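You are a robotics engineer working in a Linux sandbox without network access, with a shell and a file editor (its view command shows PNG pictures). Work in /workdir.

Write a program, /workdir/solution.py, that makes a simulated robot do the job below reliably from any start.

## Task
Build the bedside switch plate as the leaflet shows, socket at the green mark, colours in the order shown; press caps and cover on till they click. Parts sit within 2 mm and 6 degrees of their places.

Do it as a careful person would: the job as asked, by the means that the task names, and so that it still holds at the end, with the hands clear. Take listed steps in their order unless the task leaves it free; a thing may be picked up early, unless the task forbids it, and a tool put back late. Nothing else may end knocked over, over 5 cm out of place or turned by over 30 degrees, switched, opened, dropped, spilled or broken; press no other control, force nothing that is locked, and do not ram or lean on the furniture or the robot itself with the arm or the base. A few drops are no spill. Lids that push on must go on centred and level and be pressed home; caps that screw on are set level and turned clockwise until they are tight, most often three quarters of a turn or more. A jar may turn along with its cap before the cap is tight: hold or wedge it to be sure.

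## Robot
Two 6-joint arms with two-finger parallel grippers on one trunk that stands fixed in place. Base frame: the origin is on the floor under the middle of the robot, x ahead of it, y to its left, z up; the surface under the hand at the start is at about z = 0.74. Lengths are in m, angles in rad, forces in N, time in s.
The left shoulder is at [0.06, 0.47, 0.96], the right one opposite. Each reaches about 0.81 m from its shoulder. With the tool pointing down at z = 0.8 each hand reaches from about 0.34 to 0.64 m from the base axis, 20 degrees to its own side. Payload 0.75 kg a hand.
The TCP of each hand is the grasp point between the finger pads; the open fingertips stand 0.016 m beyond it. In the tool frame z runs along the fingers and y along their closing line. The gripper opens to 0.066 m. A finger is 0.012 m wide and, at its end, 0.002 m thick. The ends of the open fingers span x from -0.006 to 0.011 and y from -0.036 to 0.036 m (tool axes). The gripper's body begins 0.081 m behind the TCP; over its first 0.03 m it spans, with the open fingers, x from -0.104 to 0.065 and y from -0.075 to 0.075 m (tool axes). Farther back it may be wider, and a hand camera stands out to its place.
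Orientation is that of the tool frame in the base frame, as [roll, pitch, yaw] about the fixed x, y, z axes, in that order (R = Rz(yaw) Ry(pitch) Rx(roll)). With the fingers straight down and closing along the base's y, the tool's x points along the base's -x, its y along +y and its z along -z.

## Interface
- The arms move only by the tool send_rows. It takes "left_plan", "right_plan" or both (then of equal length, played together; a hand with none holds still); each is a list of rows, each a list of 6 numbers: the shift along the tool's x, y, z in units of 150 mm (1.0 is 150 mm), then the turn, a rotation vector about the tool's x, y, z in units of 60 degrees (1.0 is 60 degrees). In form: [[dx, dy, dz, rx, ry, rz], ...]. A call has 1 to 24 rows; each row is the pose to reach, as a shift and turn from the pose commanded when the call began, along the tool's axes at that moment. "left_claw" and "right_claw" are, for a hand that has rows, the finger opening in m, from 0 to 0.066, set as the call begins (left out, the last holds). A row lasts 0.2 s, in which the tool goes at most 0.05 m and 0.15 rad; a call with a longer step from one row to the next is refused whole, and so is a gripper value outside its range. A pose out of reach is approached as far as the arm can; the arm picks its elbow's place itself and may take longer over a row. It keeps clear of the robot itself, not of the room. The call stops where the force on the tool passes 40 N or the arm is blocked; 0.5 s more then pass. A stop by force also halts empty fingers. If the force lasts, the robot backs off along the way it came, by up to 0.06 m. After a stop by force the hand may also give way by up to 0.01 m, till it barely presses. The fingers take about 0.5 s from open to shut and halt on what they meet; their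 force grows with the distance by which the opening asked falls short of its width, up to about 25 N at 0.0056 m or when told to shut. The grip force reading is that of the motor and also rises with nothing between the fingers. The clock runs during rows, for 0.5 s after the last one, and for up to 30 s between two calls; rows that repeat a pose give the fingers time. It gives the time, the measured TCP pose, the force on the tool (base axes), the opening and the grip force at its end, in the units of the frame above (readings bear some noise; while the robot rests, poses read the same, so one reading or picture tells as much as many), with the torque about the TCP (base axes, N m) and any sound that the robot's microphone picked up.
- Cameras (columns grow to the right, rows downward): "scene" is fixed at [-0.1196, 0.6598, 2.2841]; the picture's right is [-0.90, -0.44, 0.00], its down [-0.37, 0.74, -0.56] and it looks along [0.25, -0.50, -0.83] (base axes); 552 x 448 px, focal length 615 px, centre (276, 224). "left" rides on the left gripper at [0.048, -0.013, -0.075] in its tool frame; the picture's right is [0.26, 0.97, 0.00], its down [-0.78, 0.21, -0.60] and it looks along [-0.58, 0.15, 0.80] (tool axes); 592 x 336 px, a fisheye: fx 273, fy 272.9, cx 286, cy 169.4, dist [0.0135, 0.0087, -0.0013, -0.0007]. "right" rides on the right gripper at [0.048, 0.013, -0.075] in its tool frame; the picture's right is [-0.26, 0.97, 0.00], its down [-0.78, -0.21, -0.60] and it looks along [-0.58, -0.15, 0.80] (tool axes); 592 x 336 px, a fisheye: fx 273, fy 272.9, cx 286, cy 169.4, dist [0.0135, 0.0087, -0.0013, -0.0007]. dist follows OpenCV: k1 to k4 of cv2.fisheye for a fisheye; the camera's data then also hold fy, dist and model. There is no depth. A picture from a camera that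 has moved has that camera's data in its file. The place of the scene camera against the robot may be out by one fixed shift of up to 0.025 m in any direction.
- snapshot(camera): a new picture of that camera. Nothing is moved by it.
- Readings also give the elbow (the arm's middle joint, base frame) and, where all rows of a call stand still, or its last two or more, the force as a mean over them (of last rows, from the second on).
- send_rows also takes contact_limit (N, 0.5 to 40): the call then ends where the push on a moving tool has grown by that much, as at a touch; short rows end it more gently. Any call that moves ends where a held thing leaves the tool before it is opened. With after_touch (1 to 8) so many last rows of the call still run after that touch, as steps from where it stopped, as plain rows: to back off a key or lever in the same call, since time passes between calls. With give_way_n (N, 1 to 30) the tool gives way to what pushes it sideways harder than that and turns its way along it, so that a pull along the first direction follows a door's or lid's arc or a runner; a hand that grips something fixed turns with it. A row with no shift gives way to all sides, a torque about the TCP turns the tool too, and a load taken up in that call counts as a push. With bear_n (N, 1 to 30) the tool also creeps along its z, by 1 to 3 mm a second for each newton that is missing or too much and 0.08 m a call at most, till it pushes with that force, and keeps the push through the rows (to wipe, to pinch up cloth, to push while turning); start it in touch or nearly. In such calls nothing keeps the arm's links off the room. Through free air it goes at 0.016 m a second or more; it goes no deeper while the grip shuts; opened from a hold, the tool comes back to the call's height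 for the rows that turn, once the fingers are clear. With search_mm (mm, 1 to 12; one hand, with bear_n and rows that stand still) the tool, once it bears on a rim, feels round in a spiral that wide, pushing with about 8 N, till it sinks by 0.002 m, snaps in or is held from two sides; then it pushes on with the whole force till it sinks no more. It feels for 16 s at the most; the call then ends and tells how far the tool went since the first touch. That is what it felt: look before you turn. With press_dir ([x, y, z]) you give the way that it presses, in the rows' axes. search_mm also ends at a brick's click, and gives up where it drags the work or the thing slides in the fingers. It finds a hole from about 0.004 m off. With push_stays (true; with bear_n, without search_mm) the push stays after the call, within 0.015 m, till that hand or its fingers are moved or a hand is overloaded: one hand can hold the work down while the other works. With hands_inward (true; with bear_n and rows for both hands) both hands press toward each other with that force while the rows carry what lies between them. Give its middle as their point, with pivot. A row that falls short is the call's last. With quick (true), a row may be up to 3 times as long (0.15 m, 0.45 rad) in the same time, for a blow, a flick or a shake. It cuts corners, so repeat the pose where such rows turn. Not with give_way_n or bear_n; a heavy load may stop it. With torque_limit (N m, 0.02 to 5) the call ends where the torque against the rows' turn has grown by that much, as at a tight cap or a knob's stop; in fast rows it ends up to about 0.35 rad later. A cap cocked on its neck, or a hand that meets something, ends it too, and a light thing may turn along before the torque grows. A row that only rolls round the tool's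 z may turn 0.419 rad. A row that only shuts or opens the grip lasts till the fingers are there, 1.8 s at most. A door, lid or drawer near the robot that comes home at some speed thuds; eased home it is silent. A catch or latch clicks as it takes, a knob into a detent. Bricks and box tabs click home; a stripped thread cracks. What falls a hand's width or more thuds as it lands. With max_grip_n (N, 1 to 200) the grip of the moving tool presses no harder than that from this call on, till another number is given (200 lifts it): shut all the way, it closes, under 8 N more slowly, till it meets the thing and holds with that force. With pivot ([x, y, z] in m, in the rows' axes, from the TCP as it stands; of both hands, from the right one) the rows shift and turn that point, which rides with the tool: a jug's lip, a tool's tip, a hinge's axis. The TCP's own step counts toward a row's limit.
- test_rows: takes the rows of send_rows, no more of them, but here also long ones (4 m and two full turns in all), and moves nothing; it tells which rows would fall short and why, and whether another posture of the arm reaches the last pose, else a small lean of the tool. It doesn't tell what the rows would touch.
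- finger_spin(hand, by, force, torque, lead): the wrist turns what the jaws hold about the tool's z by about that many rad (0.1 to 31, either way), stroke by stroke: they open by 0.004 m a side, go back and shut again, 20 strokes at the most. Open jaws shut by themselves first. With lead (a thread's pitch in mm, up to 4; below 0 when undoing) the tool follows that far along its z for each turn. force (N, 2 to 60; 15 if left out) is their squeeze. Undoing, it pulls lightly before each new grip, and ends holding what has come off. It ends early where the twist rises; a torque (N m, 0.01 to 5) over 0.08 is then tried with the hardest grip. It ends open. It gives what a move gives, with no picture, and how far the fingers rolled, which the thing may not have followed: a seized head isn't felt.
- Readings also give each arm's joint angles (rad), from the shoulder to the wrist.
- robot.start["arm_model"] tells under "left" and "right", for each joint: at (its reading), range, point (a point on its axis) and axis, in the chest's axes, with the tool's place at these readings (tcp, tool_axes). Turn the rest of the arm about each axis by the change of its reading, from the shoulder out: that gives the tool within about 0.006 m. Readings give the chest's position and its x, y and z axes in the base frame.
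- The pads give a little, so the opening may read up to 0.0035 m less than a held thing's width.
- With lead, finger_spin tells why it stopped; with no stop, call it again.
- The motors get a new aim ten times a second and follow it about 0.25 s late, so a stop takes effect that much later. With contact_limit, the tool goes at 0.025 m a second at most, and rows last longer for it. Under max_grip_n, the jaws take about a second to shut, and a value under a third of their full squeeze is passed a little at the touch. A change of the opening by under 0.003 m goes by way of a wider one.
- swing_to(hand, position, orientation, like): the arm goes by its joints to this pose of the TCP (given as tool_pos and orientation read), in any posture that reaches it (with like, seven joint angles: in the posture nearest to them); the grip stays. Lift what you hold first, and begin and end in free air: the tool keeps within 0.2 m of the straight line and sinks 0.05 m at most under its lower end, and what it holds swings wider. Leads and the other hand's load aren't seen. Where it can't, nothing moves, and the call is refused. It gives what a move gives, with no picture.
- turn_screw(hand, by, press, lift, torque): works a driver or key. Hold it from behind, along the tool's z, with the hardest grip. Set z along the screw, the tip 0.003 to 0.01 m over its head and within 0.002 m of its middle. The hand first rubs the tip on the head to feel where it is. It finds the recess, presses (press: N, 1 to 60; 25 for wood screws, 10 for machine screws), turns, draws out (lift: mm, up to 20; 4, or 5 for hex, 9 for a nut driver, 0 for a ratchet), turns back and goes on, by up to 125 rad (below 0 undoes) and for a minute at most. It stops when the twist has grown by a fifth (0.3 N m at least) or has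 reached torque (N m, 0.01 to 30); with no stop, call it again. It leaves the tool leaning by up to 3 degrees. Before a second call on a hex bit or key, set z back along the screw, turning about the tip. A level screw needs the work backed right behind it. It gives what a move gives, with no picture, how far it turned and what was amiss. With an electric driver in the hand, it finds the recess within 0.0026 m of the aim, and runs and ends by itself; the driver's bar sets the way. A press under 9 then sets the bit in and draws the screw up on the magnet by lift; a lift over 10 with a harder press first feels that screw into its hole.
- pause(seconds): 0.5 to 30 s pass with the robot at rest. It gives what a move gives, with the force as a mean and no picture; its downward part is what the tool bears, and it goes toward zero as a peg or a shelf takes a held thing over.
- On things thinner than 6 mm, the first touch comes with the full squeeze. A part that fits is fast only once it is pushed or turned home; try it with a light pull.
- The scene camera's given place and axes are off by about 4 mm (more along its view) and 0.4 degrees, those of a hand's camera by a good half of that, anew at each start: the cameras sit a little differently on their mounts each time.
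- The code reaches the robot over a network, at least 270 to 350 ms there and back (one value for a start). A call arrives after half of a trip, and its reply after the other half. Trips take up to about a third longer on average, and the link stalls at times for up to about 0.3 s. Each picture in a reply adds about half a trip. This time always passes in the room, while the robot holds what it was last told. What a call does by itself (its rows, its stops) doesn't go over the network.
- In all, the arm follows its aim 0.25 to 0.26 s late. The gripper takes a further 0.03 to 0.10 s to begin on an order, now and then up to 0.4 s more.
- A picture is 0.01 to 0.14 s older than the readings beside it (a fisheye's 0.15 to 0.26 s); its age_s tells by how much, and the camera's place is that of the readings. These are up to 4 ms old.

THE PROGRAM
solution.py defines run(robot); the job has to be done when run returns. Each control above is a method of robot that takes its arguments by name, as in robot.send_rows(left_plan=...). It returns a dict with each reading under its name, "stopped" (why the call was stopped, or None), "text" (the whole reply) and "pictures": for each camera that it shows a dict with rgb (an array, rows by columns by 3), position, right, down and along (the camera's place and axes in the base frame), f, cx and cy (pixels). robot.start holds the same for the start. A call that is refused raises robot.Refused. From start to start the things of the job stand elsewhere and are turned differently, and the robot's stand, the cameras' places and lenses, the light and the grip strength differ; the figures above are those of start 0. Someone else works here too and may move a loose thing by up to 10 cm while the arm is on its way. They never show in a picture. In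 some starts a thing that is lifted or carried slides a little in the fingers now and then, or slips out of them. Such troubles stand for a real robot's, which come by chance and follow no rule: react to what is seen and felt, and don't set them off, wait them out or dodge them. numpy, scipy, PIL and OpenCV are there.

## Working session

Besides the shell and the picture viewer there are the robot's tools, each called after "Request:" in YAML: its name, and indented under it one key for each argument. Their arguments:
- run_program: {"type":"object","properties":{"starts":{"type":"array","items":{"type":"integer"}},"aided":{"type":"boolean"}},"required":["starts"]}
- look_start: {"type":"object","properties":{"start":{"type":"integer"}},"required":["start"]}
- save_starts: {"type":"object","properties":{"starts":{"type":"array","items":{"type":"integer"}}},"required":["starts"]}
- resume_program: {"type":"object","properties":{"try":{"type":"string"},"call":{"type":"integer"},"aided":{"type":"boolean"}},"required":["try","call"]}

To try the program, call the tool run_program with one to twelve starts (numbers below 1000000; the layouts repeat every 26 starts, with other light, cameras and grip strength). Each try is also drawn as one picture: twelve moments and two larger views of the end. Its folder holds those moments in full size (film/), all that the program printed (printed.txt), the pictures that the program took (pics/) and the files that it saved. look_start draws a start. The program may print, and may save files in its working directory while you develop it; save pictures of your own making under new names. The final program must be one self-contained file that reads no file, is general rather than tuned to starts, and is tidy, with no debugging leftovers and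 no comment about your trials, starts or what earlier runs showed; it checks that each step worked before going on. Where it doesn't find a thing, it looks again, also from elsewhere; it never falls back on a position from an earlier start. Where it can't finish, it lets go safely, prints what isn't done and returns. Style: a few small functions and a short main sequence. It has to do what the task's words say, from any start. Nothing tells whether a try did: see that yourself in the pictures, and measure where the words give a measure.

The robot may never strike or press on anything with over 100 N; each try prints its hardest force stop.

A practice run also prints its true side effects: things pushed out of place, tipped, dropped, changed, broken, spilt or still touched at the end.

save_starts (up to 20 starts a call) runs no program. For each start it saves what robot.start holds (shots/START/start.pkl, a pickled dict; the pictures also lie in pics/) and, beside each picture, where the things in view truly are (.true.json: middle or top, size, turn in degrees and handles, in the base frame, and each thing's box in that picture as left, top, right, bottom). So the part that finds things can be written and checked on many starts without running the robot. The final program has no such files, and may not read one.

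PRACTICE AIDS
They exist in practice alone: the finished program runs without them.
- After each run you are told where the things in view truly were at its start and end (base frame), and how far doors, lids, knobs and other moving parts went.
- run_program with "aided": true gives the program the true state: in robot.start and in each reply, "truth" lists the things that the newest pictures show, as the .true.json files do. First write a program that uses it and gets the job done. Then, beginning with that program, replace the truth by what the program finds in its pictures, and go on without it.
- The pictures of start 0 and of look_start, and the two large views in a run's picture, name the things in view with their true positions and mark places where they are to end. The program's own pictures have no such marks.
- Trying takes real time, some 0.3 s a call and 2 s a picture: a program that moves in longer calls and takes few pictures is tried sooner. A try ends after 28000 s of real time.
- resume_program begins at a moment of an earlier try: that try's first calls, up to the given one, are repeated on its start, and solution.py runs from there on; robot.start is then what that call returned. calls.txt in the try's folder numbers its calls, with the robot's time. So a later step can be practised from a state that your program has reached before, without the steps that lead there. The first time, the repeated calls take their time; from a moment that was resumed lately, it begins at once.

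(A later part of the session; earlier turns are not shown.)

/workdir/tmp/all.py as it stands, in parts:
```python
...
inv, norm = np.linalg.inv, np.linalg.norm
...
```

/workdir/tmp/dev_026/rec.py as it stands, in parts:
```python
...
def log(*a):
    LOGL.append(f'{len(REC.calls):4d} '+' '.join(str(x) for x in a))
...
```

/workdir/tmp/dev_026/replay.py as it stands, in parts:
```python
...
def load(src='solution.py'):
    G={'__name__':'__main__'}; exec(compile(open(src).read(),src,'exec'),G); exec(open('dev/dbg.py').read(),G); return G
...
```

```bash
cd /workdir && cat dev/p3_view.py dev/p4_arm.py; cat dev/build.sh dev/m3.py
```

```text
# ---------------------------------------------------------------- seeing

def hidden(points, eye, shape, frame, margin):
    """Which points have a solid of the shape, grown by the margin, before them."""
    back = inv(frame)
    start = apply(back, points)[:, None]
    way = apply(back, eye) - start + 1e-12
    low = (shape.solids[:, :, 0] - margin - start) / way
    high = (shape.solids[:, :, 1] + margin - start) / way
    return (np.minimum(low, high).max(2).clip(0) < np.maximum(low, high).min(2)).any(1)


class View:
    """One picture of a hand camera, with the camera's pose."""

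    def __init__(self, picture, camera):
        self.camera = camera
        self.image = cv2.GaussianBlur(picture["rgb"].astype(np.float32), (0, 0), 0.7)
        self.focal = np.array([picture["f"], picture["fy"]])
        self.centre = np.array([picture["cx"], picture["cy"]]) - 0.5
        self.lens = np.r_[picture["dist"][::-1], 1.0]
        self.free = np.zeros(self.image.shape[:2], np.float32)
        cv2.circle(self.free, tuple(self.centre.astype(int)), int(1.07 * picture["f"]), 1, -1)
        self.free[:3] = self.free[-3:] = self.free[:, :3] = self.free[:, -3:] = 0
        self.unclaimed = np.ones_like(self.free)

    def project(self, points):
        local = apply(inv(self.camera), points)
        radius = norm(local[..., :2], axis=-1, keepdims=True) + 1e-12
        angle = np.minimum(np.arctan2(radius, local[..., 2:]), 1.7)
        bent = angle * np.polyval(self.lens, angle ** 2)
        return self.centre + self.focal * local[..., :2] * bent / radius

    @staticmethod
    def sample(image, pixels, how=cv2.INTER_CUBIC):
        grid = pixels.astype(np.float32).reshape(len(pixels), -1, 2)
        values = cv2.remap(image, grid, None, how, borderMode=cv2.BORDER_REPLICATE)
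        return values.reshape(pixels.shape[:-1] + image.shape[2:])

    def shows(self, points, things=(), blockers=()):
        """Which points are in the picture, not behind the things and not even nearly behind the blockers."""
        seen = self.sample(self.free, self.project(points), cv2.INTER_NEAREST) > 0
        for group, margin in ((things, -0.1 * MM), (blockers, 1.5 * MM)):
            for shape, frame in group:
                seen[seen] = ~hidden(points[seen], self.camera[:3, 3], shape, frame, margin)
        return seen

    def mask_fingers(self, tool, opening):
        for side in (-1, 1):
            outward = np.array([0, opening / MM / 2, 0])
            root = (np.array([(-33, 8, -70), (-25, 38, -70), (19, 27, -40)]) + outward) * (1, side, 1)
            knuckle = np.array([(x, y, z) for y in (13, 40) for x, z in
                                ((-30, -75), (14, -36), (22, -38), (27, -45), (26, -56), (5, -72))])
            for corners in (np.vstack([finger_corners(opening, side), root]),
                            (knuckle + outward) * (1, side, 1)):
                cloud = np.linspace(corners[:, None], corners[None], 5).reshape(-1, 3)
                hull = cv2.convexHull(self.project(apply(tool, cloud * MM)).round().astype(np.int32))
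                cv2.fillConvexPoly(self.free, hull, 0)
                cv2.polylines(self.free, [hull], True, 0, 5)

    def visible(self, things, blockers=()):
        """Edge points and directions of the (shape, pose) pairs that nothing hides."""
        points = np.vstack([apply(frame, shape.points) for shape, frame in things])
        tangents = np.vstack([shape.tangents @ frame[:3, :3].T for shape, frame in things])
        seen = self.shows(points, things, blockers)
        return points[seen], tangents[seen]

    def claim(self, things, blockers):
        """Keep the edges of known things out of later fits."""
        points, tangents = self.visible(things, blockers)
        strokes = self.project(np.stack([points - 1.5 * MM * tangents, points + 1.5 * MM * tangents], 1))
        cv2.polylines(self.unclaimed, list(strokes.round().astype(np.int32)), False, 0, 3)

    def edges_across(self, pixels, alongs, normals, reach):
        """For every half pixel along each normal: the nearest edge's offset and weight."""
        steps = np.arange(-reach - 1, reach + 1.25, 0.5)
        line = pixels[:, None] + steps[:, None] * normals[:, None]
        profile = np.mean([self.sample(self.image, line + aside * alongs[:, None]) for aside in range(-2, 3)], axis=0)
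        slope = norm(profile[:, 2:] - profile[:, :-2], axis=2)
        before, here, after = slope[:, :-2], slope[:, 1:-1], slope[:, 2:]
        contrast = here / (0.38 * profile[:, 2:-2].mean(2) + 22)
        peak = (here > before) & (here >= after) & (contrast > 0.025)
        offset = steps[2:-2] + 0.25 * np.clip((before - after) / (before - 2 * here + after - 1e-6), -1, 1)
        weight = peak * contrast ** 2 / (contrast ** 2 + 0.06 ** 2)
        weight *= self.sample(self.unclaimed, line[:, 2:-2], cv2.INTER_NEAREST)
        index = np.arange(peak.shape[1])
        below = np.maximum.accumulate(np.where(peak, index, -999), axis=1)
        above = np.minimum.accumulate(np.where(peak, index, 999)[:, ::-1], axis=1)[:, ::-1]
        nearest = np.where(index - below < above - index, below, above).clip(0, index[-1])
        return np.take_along_axis(offset, nearest, 1), np.take_along_axis(weight, nearest, 1)

    def align(self, things, centre, covariance, blockers=(), starts=80):
        """The motion about centre that lays the things' edges on the picture's.

        Returns it as a twist, with the share of edges that match and the
        information matrix of the fit.
        """
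        twist, prior = np.zeros(6), inv(covariance)
        scatter = np.random.default_rng(0).normal(size=(starts, 6)) @ np.linalg.cholesky(covariance).T
        scatter[0] = 0
        for guesses, widths in ((scatter, (4, 3, 2, 1.5, 1, 1, 0.7)),
                                (scatter[:starts // 4 + 1] * 0.2, (2, 1.5, 1, 0.7, 0.7)),
                                (scatter[:1] * 0, (0.7, 0.7, 0.7))):
            motion = about(centre, twist)
            points, tangents = self.visible([(shape, motion @ frame) for shape, frame in things], blockers)
            if len(points) < 20:
                return np.zeros(6), 0.0, np.zeros((6, 6))
            pixels = self.project(points)
            flow = np.stack([self.project(points + d * 1e-5) - pixels for d in np.eye(3)], 2) / 1e-5
            alongs = np.einsum("nij,nj->ni", flow, tangents) * MM
            normals = alongs[:, ::-1] * (1, -1) / norm(alongs, axis=1, keepdims=True)
            push = np.einsum("ni,nij->nj", normals, flow)
            jacobian = np.hstack([push, np.cross(points - centre - twist[:3], push)])
            squares = (jacobian[:, :, None] * jacobian[:, None]).reshape(-1, 36)
            reach = int(min(60, np.abs(guesses @ jacobian.T).max() + 5))
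            offsets, weights = self.edges_across(pixels, alongs, normals, reach)
            rows = np.arange(len(points))
            for width in widths:
                moved = guesses @ jacobian.T
                columns = (2 * (moved + reach)).round().astype(int).clip(0, 4 * reach)
                miss = offsets[rows, columns] - moved
                trust = weights[rows, columns] * np.exp(-0.5 * (miss / width) ** 2)
                information = (trust @ squares).reshape(-1, 6, 6)
                pull = (trust * miss) @ jacobian - (twist + guesses) @ prior
                guesses = guesses + np.linalg.solve(information + prior, pull[..., None])[..., 0]
            total = twist + guesses
            best = np.argmax(trust.sum(1) - 0.5 * ((total @ prior) * total).sum(1))
            twist = total[best]
        return twist, trust[best].mean(), information[best]

    def fit(self, shape, frame, covariance, blockers=(), centre=None, starts=80):
        """A thing's pose, refined from a guess, and how well it matches."""
        centre = frame[:3, 3] if centre is None else centre
        twist, match, _ = self.align([(shape, frame)], centre, covariance, blockers, starts)
        return about(centre, twist) @ frame, match

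    @cached_property
    def white(self):
        """The colour of the lit table."""
        pixels = self.image[::4, ::4][self.free[::4, ::4] > 0]
        order = np.argsort(pixels.sum(1))
        return pixels[order[int(0.7 * len(order)):int(0.9 * len(order))]].mean(0)

    def colours(self, points, blockers=()):
        """The colours at those points that the picture shows, beside the table's."""
        return (self.sample(self.image, self.project(points))[self.shows(points, (), blockers)] + 4) / (self.white + 4)

    def candidates(self, shape, rest, count):
        """Likely poses of a shape that has this pose from the table under it, best first."""
        points, tangents = apply(rest, shape.points), shape.tangents @ rest[:3, :3].T
        cell, heights = (3 if shape.half[0] > 0.05 else 1.5) * MM, points[:, 2].round(3)
        span, middle = np.arange(-120, 120) * cell, self.camera[:3, 3] + 0.12 * self.camera[:3, 2]
        ground = np.dstack(np.meshgrid(middle[0] + span, middle[1] + span))
        level = (np.abs(tangents[:, 2]) < 0.1) & (heights > 0.75 * heights.max())
        size = int(norm(points[level, :2], axis=1).max() / cell) + 2
        layers = {}
        for height in np.unique(heights[level]):
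            plane = np.dstack([ground, np.full(ground.shape[:2], TABLE_Z + height)])
            flat = self.sample(self.image, self.project(plane))
            dy, dx = np.gradient(flat, axis=(0, 1)) / (0.25 * flat.mean(2, keepdims=True) + 55)
            grain = ((dx + 1j * dy) ** 2).sum(2)
            grain *= self.shows(plane) / (np.abs(grain) + 0.06 ** 2)
            layers[height] = [cv2.GaussianBlur(part.astype(np.float32), (0, 0), 0.8)
                              for part in (grain.real, grain.imag)]
        yaws = np.arange(-np.pi, 0 if upright(rest) else np.pi, 2.2 / size)
        scores = np.zeros((len(yaws),) + ground.shape[:2], np.float32)
        for score, yaw in zip(scores, yaws):
            for height, layer in layers.items():
                chosen = level & (heights == height)
                x, y, _ = (apply(spin(yaw), points[chosen]) / cell).round().astype(int).T + size
                expected = -(apply(spin(yaw), tangents[chosen]) @ (1, 1j, 0)) ** 2
                for part, values in zip(layer, (expected.real, expected.imag)):
                    kernel = np.zeros((2 * size + 1,) * 2, np.float32)
                    np.add.at(kernel, (y, x), values / level.sum())
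                    score += cv2.filter2D(part, -1, kernel, borderType=cv2.BORDER_CONSTANT)
        top = scores.max(0)
        peaks = np.argwhere((top == cv2.dilate(top, np.ones((9, 9)))) & (top > 0.08))
        peaks = sorted(map(tuple, peaks), key=lambda at: -top[at])[:count]
        return [pose((*ground[at], TABLE_Z)) @ spin(yaws[scores[:, at[0], at[1]].argmax()]) @ rest for at in peaks]



# ---------------------------------------------------------------- the arms

JOINTS = [0, 1, 3, 4, 5, 6]                      # the third reading is no joint
STRETCHED = 0.35                                 # the elbow is never straighter than this
INWARD = 1.35                                    # swung in farther, the upper arm meets the trunk
TIPS = shift(2.7, 0, 16.6)                       # between the fingertips, from the TCP
LEAD = np.array([[-2.5, -46, -12, -3, -4, -4],   # how far a joint's aim has to be ahead of it,
                 [2.5, -5, 0, 3, 4, 4]]) / 1000  # as its angle falls and as it grows


def grip(x, y, z, yaw=0.0, lean=0.0):
    """The tool's pose with its fingertips at a point (mm), coming from above."""
    return shift(x, y, z) @ spin(yaw) @ pose(turn=(np.pi, 0, 0)) @ pose(turn=(0, -lean, 0)) @ inv(TIPS)


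def hand_points(opening):
    """Points on the outside of the hand, in tool axes: fingers, rail, cameras and wrist."""
    reach = opening / 2
    rims = [(-2, 7.5, reach + 3, 16), (-5, 9, reach + 7, 6), (-15, 15, reach + 18, -20), (-27, 27, reach + 40, -45),
            (-30, 30, 75, -81), (45, 65, 28, -62), (45, 65, 9, -62), (-104, -65, 25, -81), (-104, 45, 35, -130),
            (-40, 40, 40, -200)]
    return np.array([(x, y, z) for back, front, wide, z in rims
                     for x in np.linspace(back, front, 2 + int(front - back) // 30) for y in (-wide, wide)]) * MM


class Chain:
    """An arm's kinematics."""

    def __init__(self, model, chest):
        self.zero, self.limits, pivots, axes = (np.array(model[key])[JOINTS]
                                                for key in ("at", "range", "point", "axis"))
        self.pivots, self.axes = pivots + chest, axes / norm(axes, axis=1, keepdims=True)
        self.home = placed(np.add(model["tcp"], chest), model["tool_axes"])

    def forward(self, joints):
        """The tool's pose and its Jacobian."""
        link, pivots, axes = np.eye(4), [], []
        turns = Rotation.from_rotvec(self.axes * (joints - self.zero)[:, None]).as_matrix()
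        for pivot, axis, turn in zip(self.pivots, self.axes, turns):
            pivots.append(apply(link, pivot))
            axes.append(link[:3, :3] @ axis)
            link[:3, 3], link[:3, :3] = apply(link, pivot - turn @ pivot), link[:3, :3] @ turn
        tool = link @ self.home
        return tool, np.hstack([np.cross(axes, tool[:3, 3] - pivots), axes]).T

    def solve(self, target, joints):
        """Joint angles near the given ones for a pose, or None."""
        weights = np.repeat([1, 0.2], 3)
        for _ in range(30):
            tool, jacobian = self.forward(joints)
            miss, slope = gap(tool, target) * weights, jacobian.T * weights
            if norm(miss) < 2e-6:
                joints = (joints + np.pi) % (2 * np.pi) - np.pi
                inside = np.abs(joints - self.limits.mean(1)) < np.ptp(self.limits, axis=1) / 2 - 0.005
                return joints if inside.all() else None
            joints = joints + np.linalg.solve(slope @ slope.T + 0.3 * (miss @ miss) * np.eye(6), slope @ miss)
            joints[[2, 4]] = np.maximum(joints[[2, 4]], (STRETCHED, 0.1))
        return None


class Arm:
    """An arm that makes up for its joints' friction and for the errors of its readings."""

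    def __init__(self, robot, side):
        self.robot, self.side = robot, side
        self.chain = Chain(robot.start["arm_model"][side], robot.start["chest position"])
        self.error = np.zeros(9)                 # of the six joints and of the shoulder's place
        self.spread = np.diag([0.04, 0.015, 0.015, 0.04, 0.04, 0.03, 0.02, 0.01, 0.006]) ** 2
        self.lead = LEAD.copy()
        self.mounts, self.mount, self.aim = [], None, None
        self.load, self.held = None, None        # the part in hand, and its pose from the tool
        self.clicks = 0                          # things heard to snap in, less those heard to come loose
        self.read(robot.start)

    def listen(self, reply):
        heard = reply["text"].partition("heard:")[2]
        self.clicks += heard.count("snap") - heard.count("pop")

    def read(self, reply):
        self.reply, self.opening = reply, reply[f"{self.side}_opening"]
        self.listen(reply)
        turn = Rotation.from_euler("xyz", reply[f"{self.side}_orientation"])
        self.reading = pose(reply[f"{self.side}_tool_pos"], turn.as_rotvec())
        coarse = np.array(reply[f"{self.side}_joint angles"])[JOINTS]
        exact = self.chain.solve(self.reading, coarse)
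        self.joints = coarse if exact is None else exact

    @property
    def tool(self):
        return pose(self.error[6:]) @ self.chain.forward(self.joints + self.error[:6])[0]

    def joints_for(self, target, near=None):
        near = self.joints * (1, 1, 1, 0, 1, 0) if near is None else near
        joints = self.chain.solve(pose(-self.error[6:]) @ target, near + self.error[:6])
        return None if joints is None else joints - self.error[:6]

    def slack(self, *targets):
        """How far the joints keep from the ends of their ways at these poses; 0 out of reach."""
        least = np.inf
        for target in targets:
            joints = self.joints_for(target)
            if joints is None:
                return 0
            to_limit = min(INWARD - joints[0], np.abs(self.chain.limits.T - joints).min())
            least = min(least, joints[2] - STRETCHED, 2 * joints[4] - 0.4, 5 * to_limit)
        return least

    def drawn_in(self, target):
        """The pose, brought as far toward the shoulder as the arm needs."""
        inward = np.r_[(self.chain.pivots[1] - target[:3, 3])[:2], 0, 0, 0, 0]
        nearer = (nudged(target, inward * share) for share in np.arange(0, 0.2, 0.01))
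        return next((at for at in nearer if self.slack(at) > 0.05), target)

    def route(self, start, end):
        """Poses on a straight line, turned so that the wrist's joints move evenly; none out of reach."""
        first, last = self.joints_for(start), self.joints_for(end)
        if first is None or last is None:
            return []
        count = int(max(norm(gap(start, end)[:3]) / 0.028, np.abs(last - first).max() / 0.11)) + 2
        way = []
        for joints, place in zip(np.linspace(first, last, count) + self.error[:6],
                                 np.linspace(start[:3, 3], end[:3, 3], count) - self.error[6:]):
            for _ in range(5):
                tool, jacobian = self.chain.forward(joints)
                joints[:3] += np.linalg.solve(jacobian[:3, :3], place - tool[:3, 3]).clip(-0.3, 0.3)
                joints[2] = max(joints[2], STRETCHED + 0.03)
            way.append(pose(self.error[6:]) @ tool)
        return way

    def aim_for(self, joints, sense):
        """The pose to command for joints that move in the given senses; the shoulder's lag grows with the reach."""
        lead = self.lead.mean(0) + sense * (self.lead[1] - self.lead[0]) / 2
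        lead[1] *= norm(self.chain.forward(joints)[0][:2, 3] - self.chain.pivots[1, :2]) / 0.5
        return self.chain.forward(joints + lead)[0]

    def anchor(self):
        """Make the commanded pose a known one; for free air only."""
        aim = self.aim_for(self.joints, 0)
        self.read(self.robot.swing_to(
            hand=self.side, position=aim[:3, 3].tolist(), like=list(self.reply[f"{self.side}_joint angles"]),
            orientation=Rotation.from_matrix(aim[:3, :3]).as_euler("xyz").tolist()))
        self.aim = aim

    def send(self, aims, opening=None):
        """Command these poses in turn; raises Trouble where the robot stops short."""
        ways = zip([self.aim] + aims, aims)
        aims = [aim for start, end in ways for aim in between(start, end, 0.048, 0.145)]
        for first in range(0, len(aims), 24):
            batch = aims[first:first + 24]
            rows = [gap(np.eye(4), inv(self.aim) @ aim) / np.repeat([0.15, 60 * DEG], 3) for aim in batch]
            order = {f"{self.side}_plan": np.array(rows).tolist()}
            if opening is not None and not first:
                order[f"{self.side}_claw"] = opening
            self.read(self.robot.send_rows(**order))
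            self.aim = batch[-1]
            if self.reply["stopped"] or "out of reach" in self.reply["text"]:
                self.aim = self.reading
                raise Trouble(f"the {self.side} arm stopped: {self.reply['stopped'] or 'out of reach'}")

    def fingers(self, millimetres):
        self.send([self.aim] * 3, millimetres * MM)

    def move(self, *targets, step=0.03, opening=None, free=True):
        """Go straight through the poses, each joint led by what its friction takes."""
        joints, aims, sense = self.joints, [], np.zeros(6)
        ways = zip((self.tool,) + targets, targets)
        way = [at for start, end in ways for at in between(start, end, step, 4 * step)]
        last = gap(way[-1], ([self.tool] + way)[-2])
        if norm(last[:3]) > 0.006:
            way[-1:] = [nudged(way[-1], last * rest) for rest in (0.4, 0.1, 0)]
        for target in way:
            ahead = self.joints_for(target, joints)
            if ahead is None:
                raise Trouble(f"out of the {self.side} arm's reach")
            sense = np.clip(sense + (ahead - joints) / 0.001, -1, 1)
            joints = ahead
            aims.append(self.aim_for(joints, sense))
        self.send(aims + aims[-1:], None if opening is None else opening * MM)
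        if free:
            self.lead += [sense == -1, sense == 1] * np.clip(0.15 * (joints - self.joints), -0.002, 0.002)

    def look(self, landmarks=(), blockers=()):
        """A new view; the landmarks in it correct the arm's idea of where it is."""
        reply = self.robot.snapshot(camera=self.side)
        picture = reply["pictures"][self.side]
        self.listen(reply)
        told = inv(self.reading) @ placed(picture["position"], [picture[key] for key in ("right", "down", "along")])
        view = View(picture, told)
        if self.opening > 0.035 and len(self.mounts) < 12:
            fingers, match = view.fit(fingers_shape(self.opening), np.eye(4),
                                      doubt((1.2, 1.2, 3), 0.15, told), centre=told[:3, 3])
            if match > 0.6:
                self.mounts.append(gap(told, inv(fingers) @ told))
        self.mount = nudged(told, np.median(self.mounts or [np.zeros(6)], axis=0))
        view.camera = self.tool @ self.mount
        view.mask_fingers(self.tool, self.opening)
        if landmarks:
            self.calibrate(view, landmarks, blockers)
        return view

    def calibrate(self, view, landmarks, blockers=(), seen=None):
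        """One step of a Kalman filter on the errors of the readings.

        With seen, the first landmark is taken to appear at that pose.
        """
        self.spread += np.diag(np.repeat([0.001, 0.002, 0.0004], 3)) ** 2
        effect = np.hstack([self.chain.forward(self.joints + self.error[:6])[1], np.eye(6, 3)])
        link, tool = self.spread @ effect.T, self.tool
        if seen is None:
            twist, match, information = view.align(landmarks, tool[:3, 3], effect @ link, blockers)
            noise = 20 * inv(information + np.eye(6)) + doubt(0.3, 0.1)
        else:
            twist, match, noise = -gap(tool, landmarks[0][1] @ inv(seen) @ tool), 1, doubt(5, 1.5)
        if match > 0.45:
            self.error -= link @ np.linalg.solve(effect @ link, twist)
            self.spread -= link @ inv(effect @ link + noise) @ link.T
            self.spread = (self.spread + self.spread.T) / 2
            view.camera = self.tool @ self.mount
        return match

#!/bin/bash
# build.sh final | build.sh NAME (dev main dev/NAME.py)
cd /workdir
cat dev/p[1-9]_*.py > tmp/all.py
if [ "$1" = final ]; then cp tmp/all.py solution.py; else cat tmp/all.py dev/rec.py dev/hooks.py dev/$1.py > solution.py; echo "run=recorded(run)" >> solution.py; fi
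python3 -m py_compile solution.py && wc -l solution.py

def _rec(o,b):
    if b.busy.load:
        for c in (b.busy.side,'scene'):
            REC.snapshot(camera=c);DATA.append(dict(kind='extra'))
    log('NOTE recover');return o(b)
_fn('recover',_rec)
def _po(o,b,part,*a):
    n=len(REC.calls);r=o(b,part,*a);log('NOTE','p%d:%d:%d'%(a[0],r,len(REC.calls)-n-3));return r
_fn('press',_po)
def _si(o,views,part,*a):
    r=o(views,part,*a);log('SIGHT',part.name,' '.join('%d'%(100*s)+fmt(gap(np.eye(4),f)[[0,1,5]]*U[[0,1,5]],0) for s,f in sorted(r,key=lambda r:-r[0])[:14]));return r
_fn('sightings',_si)
def _fs(o,views,box):
    r=o(views,box);log('SHEET',r and fmt(np.r_[(inv(box)@r[0][1])[:2,3]*1e3,yaw_of(inv(box)@r[0][1])/DEG],0));return r
_fn('find_sheet',_fs)
def _run(o,robot):
    o(robot);REC.snapshot(camera='scene') if type(REC.robot).__name__!='Offline' else 0
_fn('run',_run)
def _ps(o,b,part,*a):
    r=o(b,part,*a);spot,arm,hold,width=r
    log('PLAN',part.name,arm.side,'lean%d s%d'%(round(np.degrees(np.arccos(-hold[2,2]))),1e3*(spin(-yaw_of(hold))@hold@TIPS)[0,3]),'yaw%d'%round(yaw_of(hold)/DEG),fmt(spot[:2,3]*1e3,0),
        'room %d %d'%(1e3*b.room(apply(part.pose@hold,approach_points(width)),part)[0],1e3*b.room(apply(spot@hold,hand_points(width+9)),part)[0]),
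        'slack %.2f %.2f'%(arm.slack(part.pose@hold),arm.slack(spot@hold)));return r
_fn('plan_shift',_ps)
```

```bash
cd /workdir && ls runs/030_start216 && grep -E 'PLAN|PICK|TROUBLE|SIGHT switch|NOTE rec' runs/030_start216/dev.txt | cut -c1-260 | head -70
```

```text
calls.txt
data.pkl
dev.txt
film
film.png
log.pkl
pics
printed.txt
solution.py
  34 SIGHT switch module 45[584 131 -70] 40[405 120 -95] 35[417 -7 -113] 31[406 63 -99] 28[324 141 -59] 26[407 68 -100] 23[405 125 -94] 22[396 120 -94] 22[326 146 -61]
 108 PICK grid frame right [260 -54 754 0 -0 -88] z [0.002 0.000 -1.000] 46.199999999999996
 130 PLAN socket module left lean0 s0 yaw0 [321 -9] room 10 20 slack 0.37 0.64
 130 PICK socket module left [470 91 740 -0 0 -91] z [-0.002 -0.002 -1.000] 44.1
 145 PICK socket module right [321 -9 740 -0 -0 -88] z [-0.000 -0.000 -1.000] 44.1
 168 PLAN switch module left lean30 s-3 yaw180 [320 -1] room 4 22 slack 0.41 0.61
 168 PICK switch module left [584 131 740 -0 -0 -70] z [0.168 -0.474 -0.864] 44.1
 171 TROUBLE it is not where it was seen
 171 NOTE recover
 174 SIGHT switch module 
 190 SIGHT switch module 47[677 110 -69] 46[677 109 -69] 41[403 123 -94] 40[403 123 -94] 40[403 123 -94] 37[324 141 -60] 35[417 -8 -112] 32[405 63 -99] 22[674 110 0] 22[669 110 -0] 21[322 136 0] 20[675 115 -53] 19[410 -4 -112]
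 190 TROUBLE no hand reaches the switch module
 190 NOTE recover
 193 SIGHT switch module 
 209 SIGHT switch module 45[677 110 -69] 45[677 110 -70] 41[403 123 -94] 40[403 123 -94] 40[403 123 -94] 38[417 -7 -111] 37[405 64 -99] 37[323 141 -59] 33[405 64 -99] 21[669 110 -0] 19[394 66 -100]
 209 TROUBLE no hand reaches the switch module
 209 NOTE recover
 212 SIGHT switch module 
 228 SIGHT switch module 47[677 110 -69] 47[677 110 -69] 40[403 123 -94] 40[403 123 -94] 37[323 141 -59] 37[417 -7 -112] 34[405 64 -99] 22[675 110 0] 22[674 110 -0] 21[393 121 -93] 20[411 -5 -112]
 228 TROUBLE no hand reaches the switch module
 228 NOTE recover
 231 SIGHT switch module 
 247 SIGHT switch module 44[677 109 -69] 44[677 109 -69] 41[405 120 -93] 40[403 123 -94] 40[403 123 -94] 35[417 -8 -112] 35[323 141 -58] 32[405 65 -99] 31[405 65 -99] 23[398 121 -94] 22[674 109 -0]
 247 TROUBLE no hand reaches the switch module
 247 NOTE recover
 250 SIGHT switch module 
 266 SIGHT switch module 44[677 109 -69] 42[403 123 -94] 41[403 123 -94] 41[403 123 -94] 37[417 -7 -111] 37[323 141 -59] 37[417 -7 -111] 35[406 65 -99] 21[319 135 -0] 21[668 109 -0]
 266 PLAN switch module left lean135 s-4 yaw90 [280 98] room 4 19 slack 1.03 1.32
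 266 PICK switch module left [319 135 774 92 155 -0] z [-0.621 -0.340 -0.706] 21.800000000000004
 282 PLAN switch module left lean70 s6 yaw-90 [373 98] room 16 13 slack 1.02 1.08
 282 PICK switch module left [280 98 760 81 -31 -34] z [0.175 0.191 -0.966] 21.800000000000004
 296 PLAN switch module left lean45 s4 yaw-90 [298 -50] room 2 9 slack 0.96 0.69
 296 PICK switch module left [373 98 760 67 -64 -70] z [0.642 0.027 -0.766] 21.800000000000004
 310 TROUBLE the right hand does not reach it
 310 NOTE recover
 313 PICK switch module right [298 -50 740 0 -0 -43] z [-0.000 -0.000 -1.000] 44.1
 336 TROUBLE it does not go down
 336 NOTE recover
 349 SIGHT switch module 45[417 -7 -112]
 366 SIGHT switch module 46[677 110 -69] 41[418 -8 -112] 36[417 -8 -112] 30[405 123 -94] 25[406 63 -98] 24[406 63 -98] 22[668 110 0]
 366 TROUBLE no hand reaches the switch module
 366 NOTE recover
 369 SIGHT switch module 
 385 SIGHT switch module 46[677 109 -69] 38[404 122 -94] 35[417 -7 -113] 33[406 65 -100] 23[668 109 -0] 23[669 109 -0] 23[398 121 -93]
 385 TROUBLE no hand reaches the switch module
 385 NOTE recover
 388 SIGHT switch module 
 404 SIGHT switch module 47[677 110 -69] 47[677 110 -69] 42[404 122 -94] 37[417 -7 -111] 33[405 64 -99] 22[674 110 -0] 21[674 110 0]
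 404 TROUBLE no hand reaches the switch module
```

```bash
cd /workdir && cat dev/hooks.py | head -120; cat tmp/c3.py; cat tmp/r1.py
```

```text
def _fn(name,fn):
    orig=globals()[name]; globals()[name]=lambda *a,**k: fn(orig,*a,**k)
LAST={};DATA=[];FITS=[]
def _fit(o,s,shape,frame,*a,**k):
    r=o(s,shape,frame,*a,**k); FITS.append(r); return r
_wrap(View,'fit',_fit)
def _look2(o,s,*a,**k):
    v=o(s,*a,**k); FITS.clear()
    DATA.append(dict(kind='look',call=v.n,side=s.side,camera=v.camera,tool=s.tool,opening=s.opening,box=B.box,
        parts=[(p.pose,p.seated) for p in B.parts],error=s.error.copy())); return v
_wrap(Arm,'look',_look2)
def _after(name):
    def f(o,bench,*a,**k):
        arm=next((x for x in a if isinstance(x,Arm)),bench.right);part=next((x for x in a if isinstance(x,Part)),arm.load)
        prior=part.pose;held=arm.held;n=len(DATA)
        try: return o(bench,*a,**k)
        finally:
          if len(DATA)>n and FITS:
            if name=='track': prior=arm.tool@held
            if name=='check_seated': prior=bench.box@part.seat
            r=max(FITS,key=lambda r:r[1]+(r[0] is part.pose))
            if name=='check_seated': r=max(FITS[-19:],key=lambda f:f[1])
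            if name=='track': r=max(FITS[-3:],key=lambda f:f[1]-14*norm(gap(prior,f[0])[:3]))
            DATA[-1].update(kind=name,part=bench.parts.index(part),prior=prior,result=r,args=[x for x in a if np.isscalar(x)])
            log(name,'%.2f '%r[1]+fmt(gap(np.eye(4),inv(prior)@r[0])*U))
    return f
for n,m in (('locate','locate'),('track','track'),('inspect','check_seated')): _fn(n,_after(m))
def _pick(o,b,part,arm,hold,width):
    log('PICK',part.name,arm.side,fmt(gap(np.eye(4),part.pose)*U,0),'z',fmt((part.pose@hold)[:3,2],3),width); return o(b,part,arm,hold,width)
_fn('pick',_pick)
def _survey(o,b,*a,**k):
    t=time.time(); n=len(DATA); r=o(b,*a,**k)
    for d in DATA[n:]: d.update(kind='survey',group=n)
    log('SURVEY','%.0fs'%(time.time()-t),'; '.join(p.name[:8]+fmt(gap(np.eye(4),p.pose)[[0,1,5]]*U[[0,1,5]],0) for p in b.parts if p.pose is not None and not p.seated)); return r
_fn('survey',_survey)
def _tr(o,s,*a):
    log('TROUBLE',*a); o(s,*a)
_wrap(Trouble,'__init__',_tr)
def _bi(o,s,*a):
    global B
    B=s; o(s,*a)
_wrap(Bench,'__init__',_bi)
def _dump(o,s):
    o(s); pickle.dump(DATA,open('data.pkl','wb'))
_wrap(Rec,'dump',_dump)
# c3.py RUN FROM TO : moves + truth changes of things on the box (box frame, mm from seat)
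import sys,pickle,re
d,a,b=sys.argv[1],int(sys.argv[2]),int(sys.argv[3])
st,calls=pickle.load(open(f'runs/{d}/log.pkl','rb'));L=open(f'runs/{d}/dev.txt').read().split('\n')
bx=[t['centre'][0]+.08 for r in [st]+[c[2] for c in calls] for t in r.get('truth') or [] if t['name']=='blue dispenser pump head']
bx=bx[0] if bx else .485
seen=set()
for c in range(a,min(b,len(calls))+1):
    n,k,r=calls[c-1];out=[]
    for l in L:
        if l[:4].strip()==str(c) and ' cal ' not in l:
            m=re.match(r'.* move r \[(\S+) (\S+) (\S+)\] miss \[(\S+) (\S+) (\S+).*F (\[.*\]) (o\S+)',l)
            if m: v=[float(x) for x in m.groups()[:6]];out.append('mv(%.0f %.0f %.0f) miss(%.0f %.0f %.0f) F%s'%(-190-v[1],v[0]-bx*1e3,v[2]-797,-v[4],v[3],v[5],m[7]))
            else: out.append(l[5:70])
    if n=='snapshot' or len(sys.argv)>4:
        for t in r.get('truth') or []:
            if 'centre' in t and 'yaw' in t and t['centre'][2]>.78 and 'pump' not in t['name']:
                z0=.802 if 'cover' in t['name'] else .794 if 'frame' in t['name'] else .79 if 'module' in t['name'] else .805
                p=[round((-.19-t['centre'][1])*1e3),round((t['centre'][0]-bx)*1e3),round((t['centre'][2]-z0)*1e3)]
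                s='%s%s y%.0f t%s'%(t['name'][:5],p,t['yaw']+90,t.get('tilt'))
                if 'cover' in t['name'] or abs(p[2])>0 or abs(p[1])>1 or t.get('tilt'): out.append(s.replace(' tNone','').replace(', ',' '))
    if out: print(c,' | '.join(out))
import sys,pickle,glob,numpy as np
for d in sorted(glob.glob('runs/'+sys.argv[1])):
    try: st,calls=pickle.load(open(f'{d}/log.pkl','rb'))
    except Exception: continue
    for i,(n,k,r) in enumerate(calls):
        if i>300 and .028<k.get('right_claw',0)<.033 and len(k['right_plan'])==3:
            o=[]
            for j in (i-3,i-2,i+1):
                T=calls[j][2].get('truth') or [];t=[t for t in T if 'cover' in t['name']]
                if t and t[0]['centre'][2]>.78: t=t[0];z=t['centre'][2]*1e3-802;s=23.9*np.sin(np.radians(t['tilt']));o.append('%.0f/%.0f x%d y%d T%d'%(z+s,z-s,round(-190-t['centre'][1]*1e3),round(t['centre'][0]*1e3)%50-35,max(q.get('tilt') or 0 for q in T if 'rocker' in q['name'] or 'lens' in q['name'])))
            if o: print(d[-3:],' | '.join(o))
```

```bash
cd /workdir && cat tmp/c2.py; cat tmp/r6.py; cat tmp/s.py; ls tmp/*.py | tr '\n' ' '
```

```text
# slip-outs: where, and how the part came to lie
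import sys,pickle,re,glob,numpy as np
for d in sorted(glob.glob('runs/'+sys.argv[1])):
    try: st,calls=pickle.load(open(f'{d}/log.pkl','rb'))
    except Exception: continue
    L=open(f'{d}/dev.txt').read().split('\n')
    for i,(n,k,r) in enumerate(calls):
        if 'left the tool' in r['text']:
            pk=[l for l in L if ' PICK ' in l and int(l[:4])<=i][-1];name=pk.split()[2]+' '+pk.split()[3];sd='right' if 'right_plan' in k else 'left'
            nx=next(c[2] for c in calls[i:] if c[0]=='snapshot');sc=[c[2] for c in calls[i:i+3] if c[0]=='snapshot']
            T=[t for s in sc for t in s.get('truth') or [] if name in t['name']]
            t=min(T,key=lambda t:np.linalg.norm(np.subtract(t['centre'],r[sd+'_tool_pos'])[:2]),default={})
            print(d[5:],i+1,'+%d'%(i+1-int(pk[:4])),name,re.findall(r'row \d+',r['text'])[0],'of',len(k[sd+'_plan']),'tool',r[sd+'_tool_pos'],'o',r[sd+'_opening'],[t.get(k) for k in('centre','yaw','tilt','foot_top_z')],'gf',calls[i-2][2].get(sd+'_grasp_force'))
import sys,time;sys.path.insert(0,'dev')
from data import *
rng=np.random.default_rng(int(sys.argv[2]))
for d in runs(sys.argv[1]):
    D=pickle.load(open(d+'/data.pkl','rb'));r=next(r for r in D if r.get('parts') and r['parts'][0][1])
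    st,calls=pickle.load(open(d+'/log.pkl','rb'))
    b=Bench(NS(start=st,Refused=Exception));b.box=r['box'];b.fixed=[(BOX,b.box),(TRUNK,np.eye(4))]
    sh=[float(x) for x in next(l for l in open(d+'/dev.txt') if 'SHEET' in l).split('[')[1].split(']')[0].split()]
    b.fixed+=[(SHEET_WITH_MARGIN,b.box@shift(*sh[:2])@spin(sh[2]*DEG)@pose(turn=(62*DEG,0,0)))]
    for a,j in((b.left,[0.838,0.035,1.976,0,1.1,0.843]),(b.right,[.4,.2,1.8,0,1.2,-.5])): a.error=[q for q in D if q.get('side')==a.side][-1]['error'];a.joints=np.array(j)
    for k in range(5):
        for p,(a,s) in zip(b.parts,r['parts']): p.pose,p.seated=a,s
        p=b.parts[rng.choice([1,1,2])];p.lost=p.pose;ri=rng.choice([1,2,1,2,3])
        while 1:
            p.pose=pose((rng.uniform(.32,.6),rng.uniform(-.2,.1),TABLE_Z))@spin(rng.uniform(-3.14,3.14))@p.rests()[ri]
            if b.room(apply(p.pose,p.shape.points)*(1,1,0)+(0,0,.74),p)[0]>.004: break
        o=[];t0=time.time()
        f=lambda f:'(%d %d t%d a%d)'%(*f[:2,3]*1e3,np.arccos(f[2,2])/DEG,np.arctan2(f[1,2],f[0,2])/DEG if abs(f[2,2])<.5 else yaw_of(f)/DEG)
        o.append(f(p.pose))
        for n in range(4):
            try: spot,arm,hold,w=plan_shift(b,p)
            except Trouble: o.append('NONE');break
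            e=p.pose@hold,spot@hold
            o.append('%s L%d/%d room %d/%d sl %.1f/%.1f'%(arm.side[0],*[np.arccos(-x[2,2])/DEG*np.sign(-x[2,0]) for x in e],1e3*b.room(apply(e[0],approach_points(w)),p)[0],1e3*b.room(apply(e[1],hand_points(w+9)),p)[0],arm.slack(e[0]),arm.slack(e[1])));o.append(f(spot));p.pose=spot
            if upright(spot): break
        print(d[-3:],p.name[:2],'%ds'%(time.time()-t0),*o,flush=True)
# compact summary of runs: per pick one line
import sys,re,numpy as np
for d in sys.argv[1:]:
    print('==',d);line='';low=1
    for l in open(d+'/dev.txt'):
        m=re.match(r' *(\d+) (\w+) ?(.*)',l)
        if not m:
            if 'Error' in l: line+=' '+l.strip()[:150]
            continue
        n,k,r=m.groups()
        v=[np.array(x.split(),float) for x in re.findall(r'\[([-0-9. ]+)\]',r)]
        if k=='PICK':
            print(line);w=r.split(' [')[0].split();line=f'{n} {w[0][:5]}{w[1][:1].upper()} {w[-1][0]}{np.degrees(np.arccos(-v[1][2])):.0f}'
        elif k in('locate','track','check_seated') and v:
            q=float(r.split()[0]);big=np.abs(v[0][:3]).max()>(4 if k=='locate' else 1.9) or np.abs(v[0][3:]).max()>2.5
            line+=' '+k[0]+f'{q*100:.0f}'+(str(np.round(v[0]).astype(int).tolist()).replace(' ','') if big else '')
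        elif k=='TEXT': line+=' <'+re.sub(r"[\[\]']|heard: ",'',r)[:110]+'>'
        elif k=='TROUBLE': line+=' !!'+r[:80]
        elif k=='SURVEY': line+=f' SURVEY({len(v)})'
        elif k=='NOTE': line+=' {'+r[:150]+'}'
    print(line)
tmp/a1.py tmp/a10.py tmp/a2.py tmp/a3.py tmp/a4.py tmp/a5.py tmp/a6.py tmp/a7.py tmp/a8.py tmp/a9.py tmp/all.py tmp/an.py tmp/b1.py tmp/b2.py tmp/b3.py tmp/c1.py tmp/c2.py tmp/c3.py tmp/cov.py tmp/crop.py tmp/ctl.py tmp/d1.py tmp/d2.py tmp/d3.py tmp/d4.py tmp/d5.py tmp/d6.py tmp/d7.py tmp/d8.py tmp/dry.py tmp/ds.py tmp/e.py tmp/f1.py tmp/g1.py tmp/g2.py tmp/g3.py tmp/h1.py tmp/i1.py tmp/i2.py tmp/k1.py tmp/k2.py tmp/k3.py tmp/k4.py tmp/l1.py tmp/l2.py tmp/l3.py tmp/l4.py tmp/l5.py tmp/l6.py tmp/lay.py tmp/mont.py tmp/n1.py tmp/o1.py tmp/r1.py tmp/r2.py tmp/r3.py tmp/r4.py tmp/r5.py tmp/r6.py tmp/replay.py tmp/s.py tmp/sol_011.py tmp/sol_012.py tmp/sol_013.py tmp/sol_014.py tmp/sol_015.py tmp/sol_016.py tmp/sol_017.py tmp/sol_021.py tmp/sol_023.py tmp/sol_024.py tmp/sol_025.py tmp/sol_026.py tmp/sol_m1.py tmp/sol_m2.py tmp/sv.py tmp/sv2.py tmp/t1.py tmp/t10.py tmp/t2.py tmp/t3.py tmp/t4.py tmp/t5.py tmp/t6.py tmp/t7.py tmp/t8.py tmp/t9.py 
```

```bash
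cd /workdir && python3 tmp/s.py runs/030_* | cut -c1-250 | head -70
```

```text
== runs/030_start212
 SURVEY(7) SURVEY(15) SURVEY(16)
71 gridF r0 l87[0,-6,-1,0,0,0] l84 t85 t84 t87 t86 t89[0,0,2,-1,3,0] t87 c82
98 sockeM l15 l73 l66 t60 t61
113 sockeM r0 l68 l64 t57 t58 t60 t57 {p9:1:0}
136 switcM l50 l82[2,-1,1,0,-3,-1] l81 t75[2,0,0,0,-1,1] t74
152 switcM r0 l74 l72 t74 t74 t72 t74 {p9:1:0}
176 switcM l0 l68 l69 t77 t77
191 switcM r0 l73 l76 t73 t73 t73 t74 {p9:1:0}
214 switcM r12 l71 l72 t77 t79 t71 t69 {p9:1:0}
236 switcM l0 l79 l77 t79 t73
251 switcM r0 l73 l73 t76 t74 t77 t75 {p9:1:0}
274 switcM r12 l71 l73 t74 t77 t77 t78 {p9:1:0}
296 lampM l35 l84 l73 t70[0,0,4,2,-1,0] t72
311 lampM r0 l75 l73 t77 t72 t72 t74 {p9:1:0}
334 sockeF r0 l70 l70 t68 t69 t69 t66 <snap> {p9:1:0}
355 redR r0 l74 l72 t67 t74[0,0,0,0,3,1] t73 t71 <snap> {p9:1:0}
376 blackR r0 l65 l70 t59 t66 t76 t72 <snap> {p9:1:0}
397 whiteR r8 l82 l83 t90 t87 t92 t92 <snap> {p9:1:0}
418 blueR r8 l68 l86 t78 t84 t84 t82 <snap> {p9:1:0}
439 blackR r0 l69 l65 t65 t79 t79 t80 <snap> {p9:1:0}
460 orangL r0 l89 l85 t91 t91 t90 t89 t92 t90 <snap> {p9:1:0}
486 coverP r0 l79 l85 t80 t81 t79 t79 c83 <snap> {p9:1:0}
== runs/030_start213
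 SURVEY(8) SURVEY(16)
59 gridF r0 l91 l89 t89 t87 t87 t87 c85
80 sockeM l15 l63 l57 t59 t54
95 sockeM r0 l73 l70 t64 t62 t62 t61 {p9:1:0}
118 switcM l5 l64 l53 t72 t69
133 switcM r0 l74 l78 t79 t74 t78 t80 {p9:1:0}
156 switcM l5 l64 l60 t69 t69
171 switcM r0 l78 l78 t74 t76 t76 t76 {p9:1:0}
194 switcM l0 l68 l67 t73 t66
209 switcM r0 l78 l76 t79 t76 t77 t80 {p9:1:0}
232 switcM l5 l64[4,-2,1,0,0,-4] l54 t70 t71
247 switcM r0 l79 l75 t76 t76 t77 t77 {p9:1:0}
270 switcM r12 l71 l73 t72 t75 t77 t79 t79 t78 {p9:1:0}
297 lampM r25 l78 l69 t76 t74
311 lampM r0 l73 l77 t77 t72 t74 t75 {p9:1:0}
333 sockeF r0 l79 l71 t69 t70 t70 t72 <snap> {p9:1:0}
354 redR r0 l82 l72 t75 t76[0,0,0,0,3,0] t76 t75 <snap> {p9:1:0}
375 blackR r0 l75 l65 t68 t81 t82 t79 <snap> {p9:1:0}
396 whiteR r4 l85 l83 t86 t86 t90 t94 t88 t91 <snap> {p9:1:0}
422 blueR r4 l86 l81 t81 t89 t90 t88 <snap> {p9:1:0}
443 blackR r0 l67[1,0,0,0,0,4] l74 t74[-2,1,1,-1,2,0] t82 t77 t79 <snap> {p9:1:0}
464 orangL r0 l88 l83 t84 t93 t89 t79 <snap> {p9:1:0}
485 coverP r0 l87 l78 t81 t78 t78 t73 c84[0,0,6,9,0,0] c90 <snap> {p9:1:0}
== runs/030_start214
 SURVEY(8) SURVEY(16)
59 gridF r0 l92 l88 t87 t91 t90 t91 c86
80 sockeM l25 l84 l75 t67 t60
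95 sockeM r0 l72 l70 t63 t64 t59 t63 {p9:1:0}
118 switcM l10 l82 l76 t73 t82
134 switcM r0 l81 l80 t78 t75 t77 t78 {p9:1:0}
157 switcM l0 l82 l77 t78 t76
172 switcM r0 l78 l77 t75 t75 t76 t77 {p9:1:0}
195 switcM l15 l82 l72 t75 t79
210 switcM r0 l80 l81 t77 t74 t76 t77 {p9:1:0}
233 switcM r25 l76 l76 t81[-2,0,1,0,1,0] t77[-1,1,-4,1,2,0]
247 switcM r0 l76 l79 t80 t78 t76 t76 t76 t75 {p9:1:0}
274 switcM r12 l74 l78 t74 t79 t81 t81 {p9:1:0}
296 lampM r25 l81 l70 t77[-1,-1,2,0,2,0] t79
310 lampM r0 l78 l79 t76 t76 t76 t78 {p9:1:0}
332 sockeF r0 l70 l65 t68 t71 t71 t72 <snap> {p9:1:0}
353 redR r12 l67 l74 t78 t72 t75[-2,0,-2,0,9,0] t73 <snap> {p9:1:0}
374 blackR r0 l68 l69 t65[-2,0,0,-1,2,0] t79[0,0,-4,0,0,0] t74 t74 <snap> {p9:1:0}
395 whiteR r0 l90 l87 t90 t89 t94 t90 <snap> {p9:1:0}
416 blueR r0 l94 l91 t87 t89[0,0,-3,0,2,0]
431 blueR r0 l90[-3,6,0,0,0,-1] l86 t86 t90 t86 t86 <snap> {p9:1:0}
453 blackR r0 l70 l72 t70 t78 t74 t78 <snap> {p9:1:0}
```

```bash
cd /workdir && cat > tmp/m1.py <<'E'
import sys,pickle,glob,numpy as np
seen=set()
for d in sorted(glob.glob('runs/0[123]*')):
    try: st,calls=pickle.load(open(f'{d}/log.pkl','rb'))
    except Exception: continue
    s=int(d.split('start')[1])
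    if not st.get('truth') or st['t']>1 or s in seen: continue
    seen.add(s)
    T0=[t for t in st['truth'] if 'centre' in t];done=False;closed=[]
    for i,(n,k,r) in enumerate(calls):
        for sd in('left','right'):
            if k.get(sd+'_claw')==0: closed.append(np.array(r[sd+'_tool_pos'][:2]))
        for t in r.get('truth') or []:
            if 'centre' not in t: continue
            same=[q for q in T0 if q['name']==t['name']]
            if not same: continue
            ds=[np.linalg.norm(np.subtract(q['centre'],t['centre'])[:2]) for q in same]
            touched=any(np.linalg.norm(c-q['centre'][:2])<.06 for c in closed for q in same)
            if min(ds)>.015 and not touched:
                c=np.array(t['centre'][:2])
                print(s,i,t['name'][:8],(c*1e3).round().astype(int),'d',sorted(round(x*1e3) for x in ds if x<.11),'yaw',t.get('yaw'),'L%d R%d B%d'%(1e3*np.linalg.norm(c-(.06,.47)),1e3*np.linalg.norm(c-(.06,-.47)),1e3*np.linalg.norm(c)));done=True;break
        if done: break
print(len(seen))
E
timeout 550 python3 tmp/m1.py | head -70
```

```text
14 58 wide soc [680  47] d [60] yaw -92.0 L750 R807 B681
44 411 blue roc [ 647 -591] d [96] yaw -89.0 L1212 R599 B876
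53 81 pilot la [585 133] d [96] yaw -112.0 L623 R799 B599
57 412 socket f [ 669 -355] d [93] yaw -23.0 L1025 R619 B757
67 81 switch m [478  75] d [61, 84, 93, 102] yaw -105.0 L575 R686 B483
82 81 switch m [517 170] d [92] yaw -98.0 L546 R786 B544
107 110 switch m [597  97] d [23, 102, 108] yaw -108.0 L653 R780 B604
29 431 white ro [ 404 -523] d [81] yaw -89.0 L1050 R348 B660
215 81 switch m [387  81] d [59, 74, 88, 96] yaw -124.0 L508 R640 B395
216 169 switch m [701  92] d [94] yaw -72.0 L744 R852 B707
93
```

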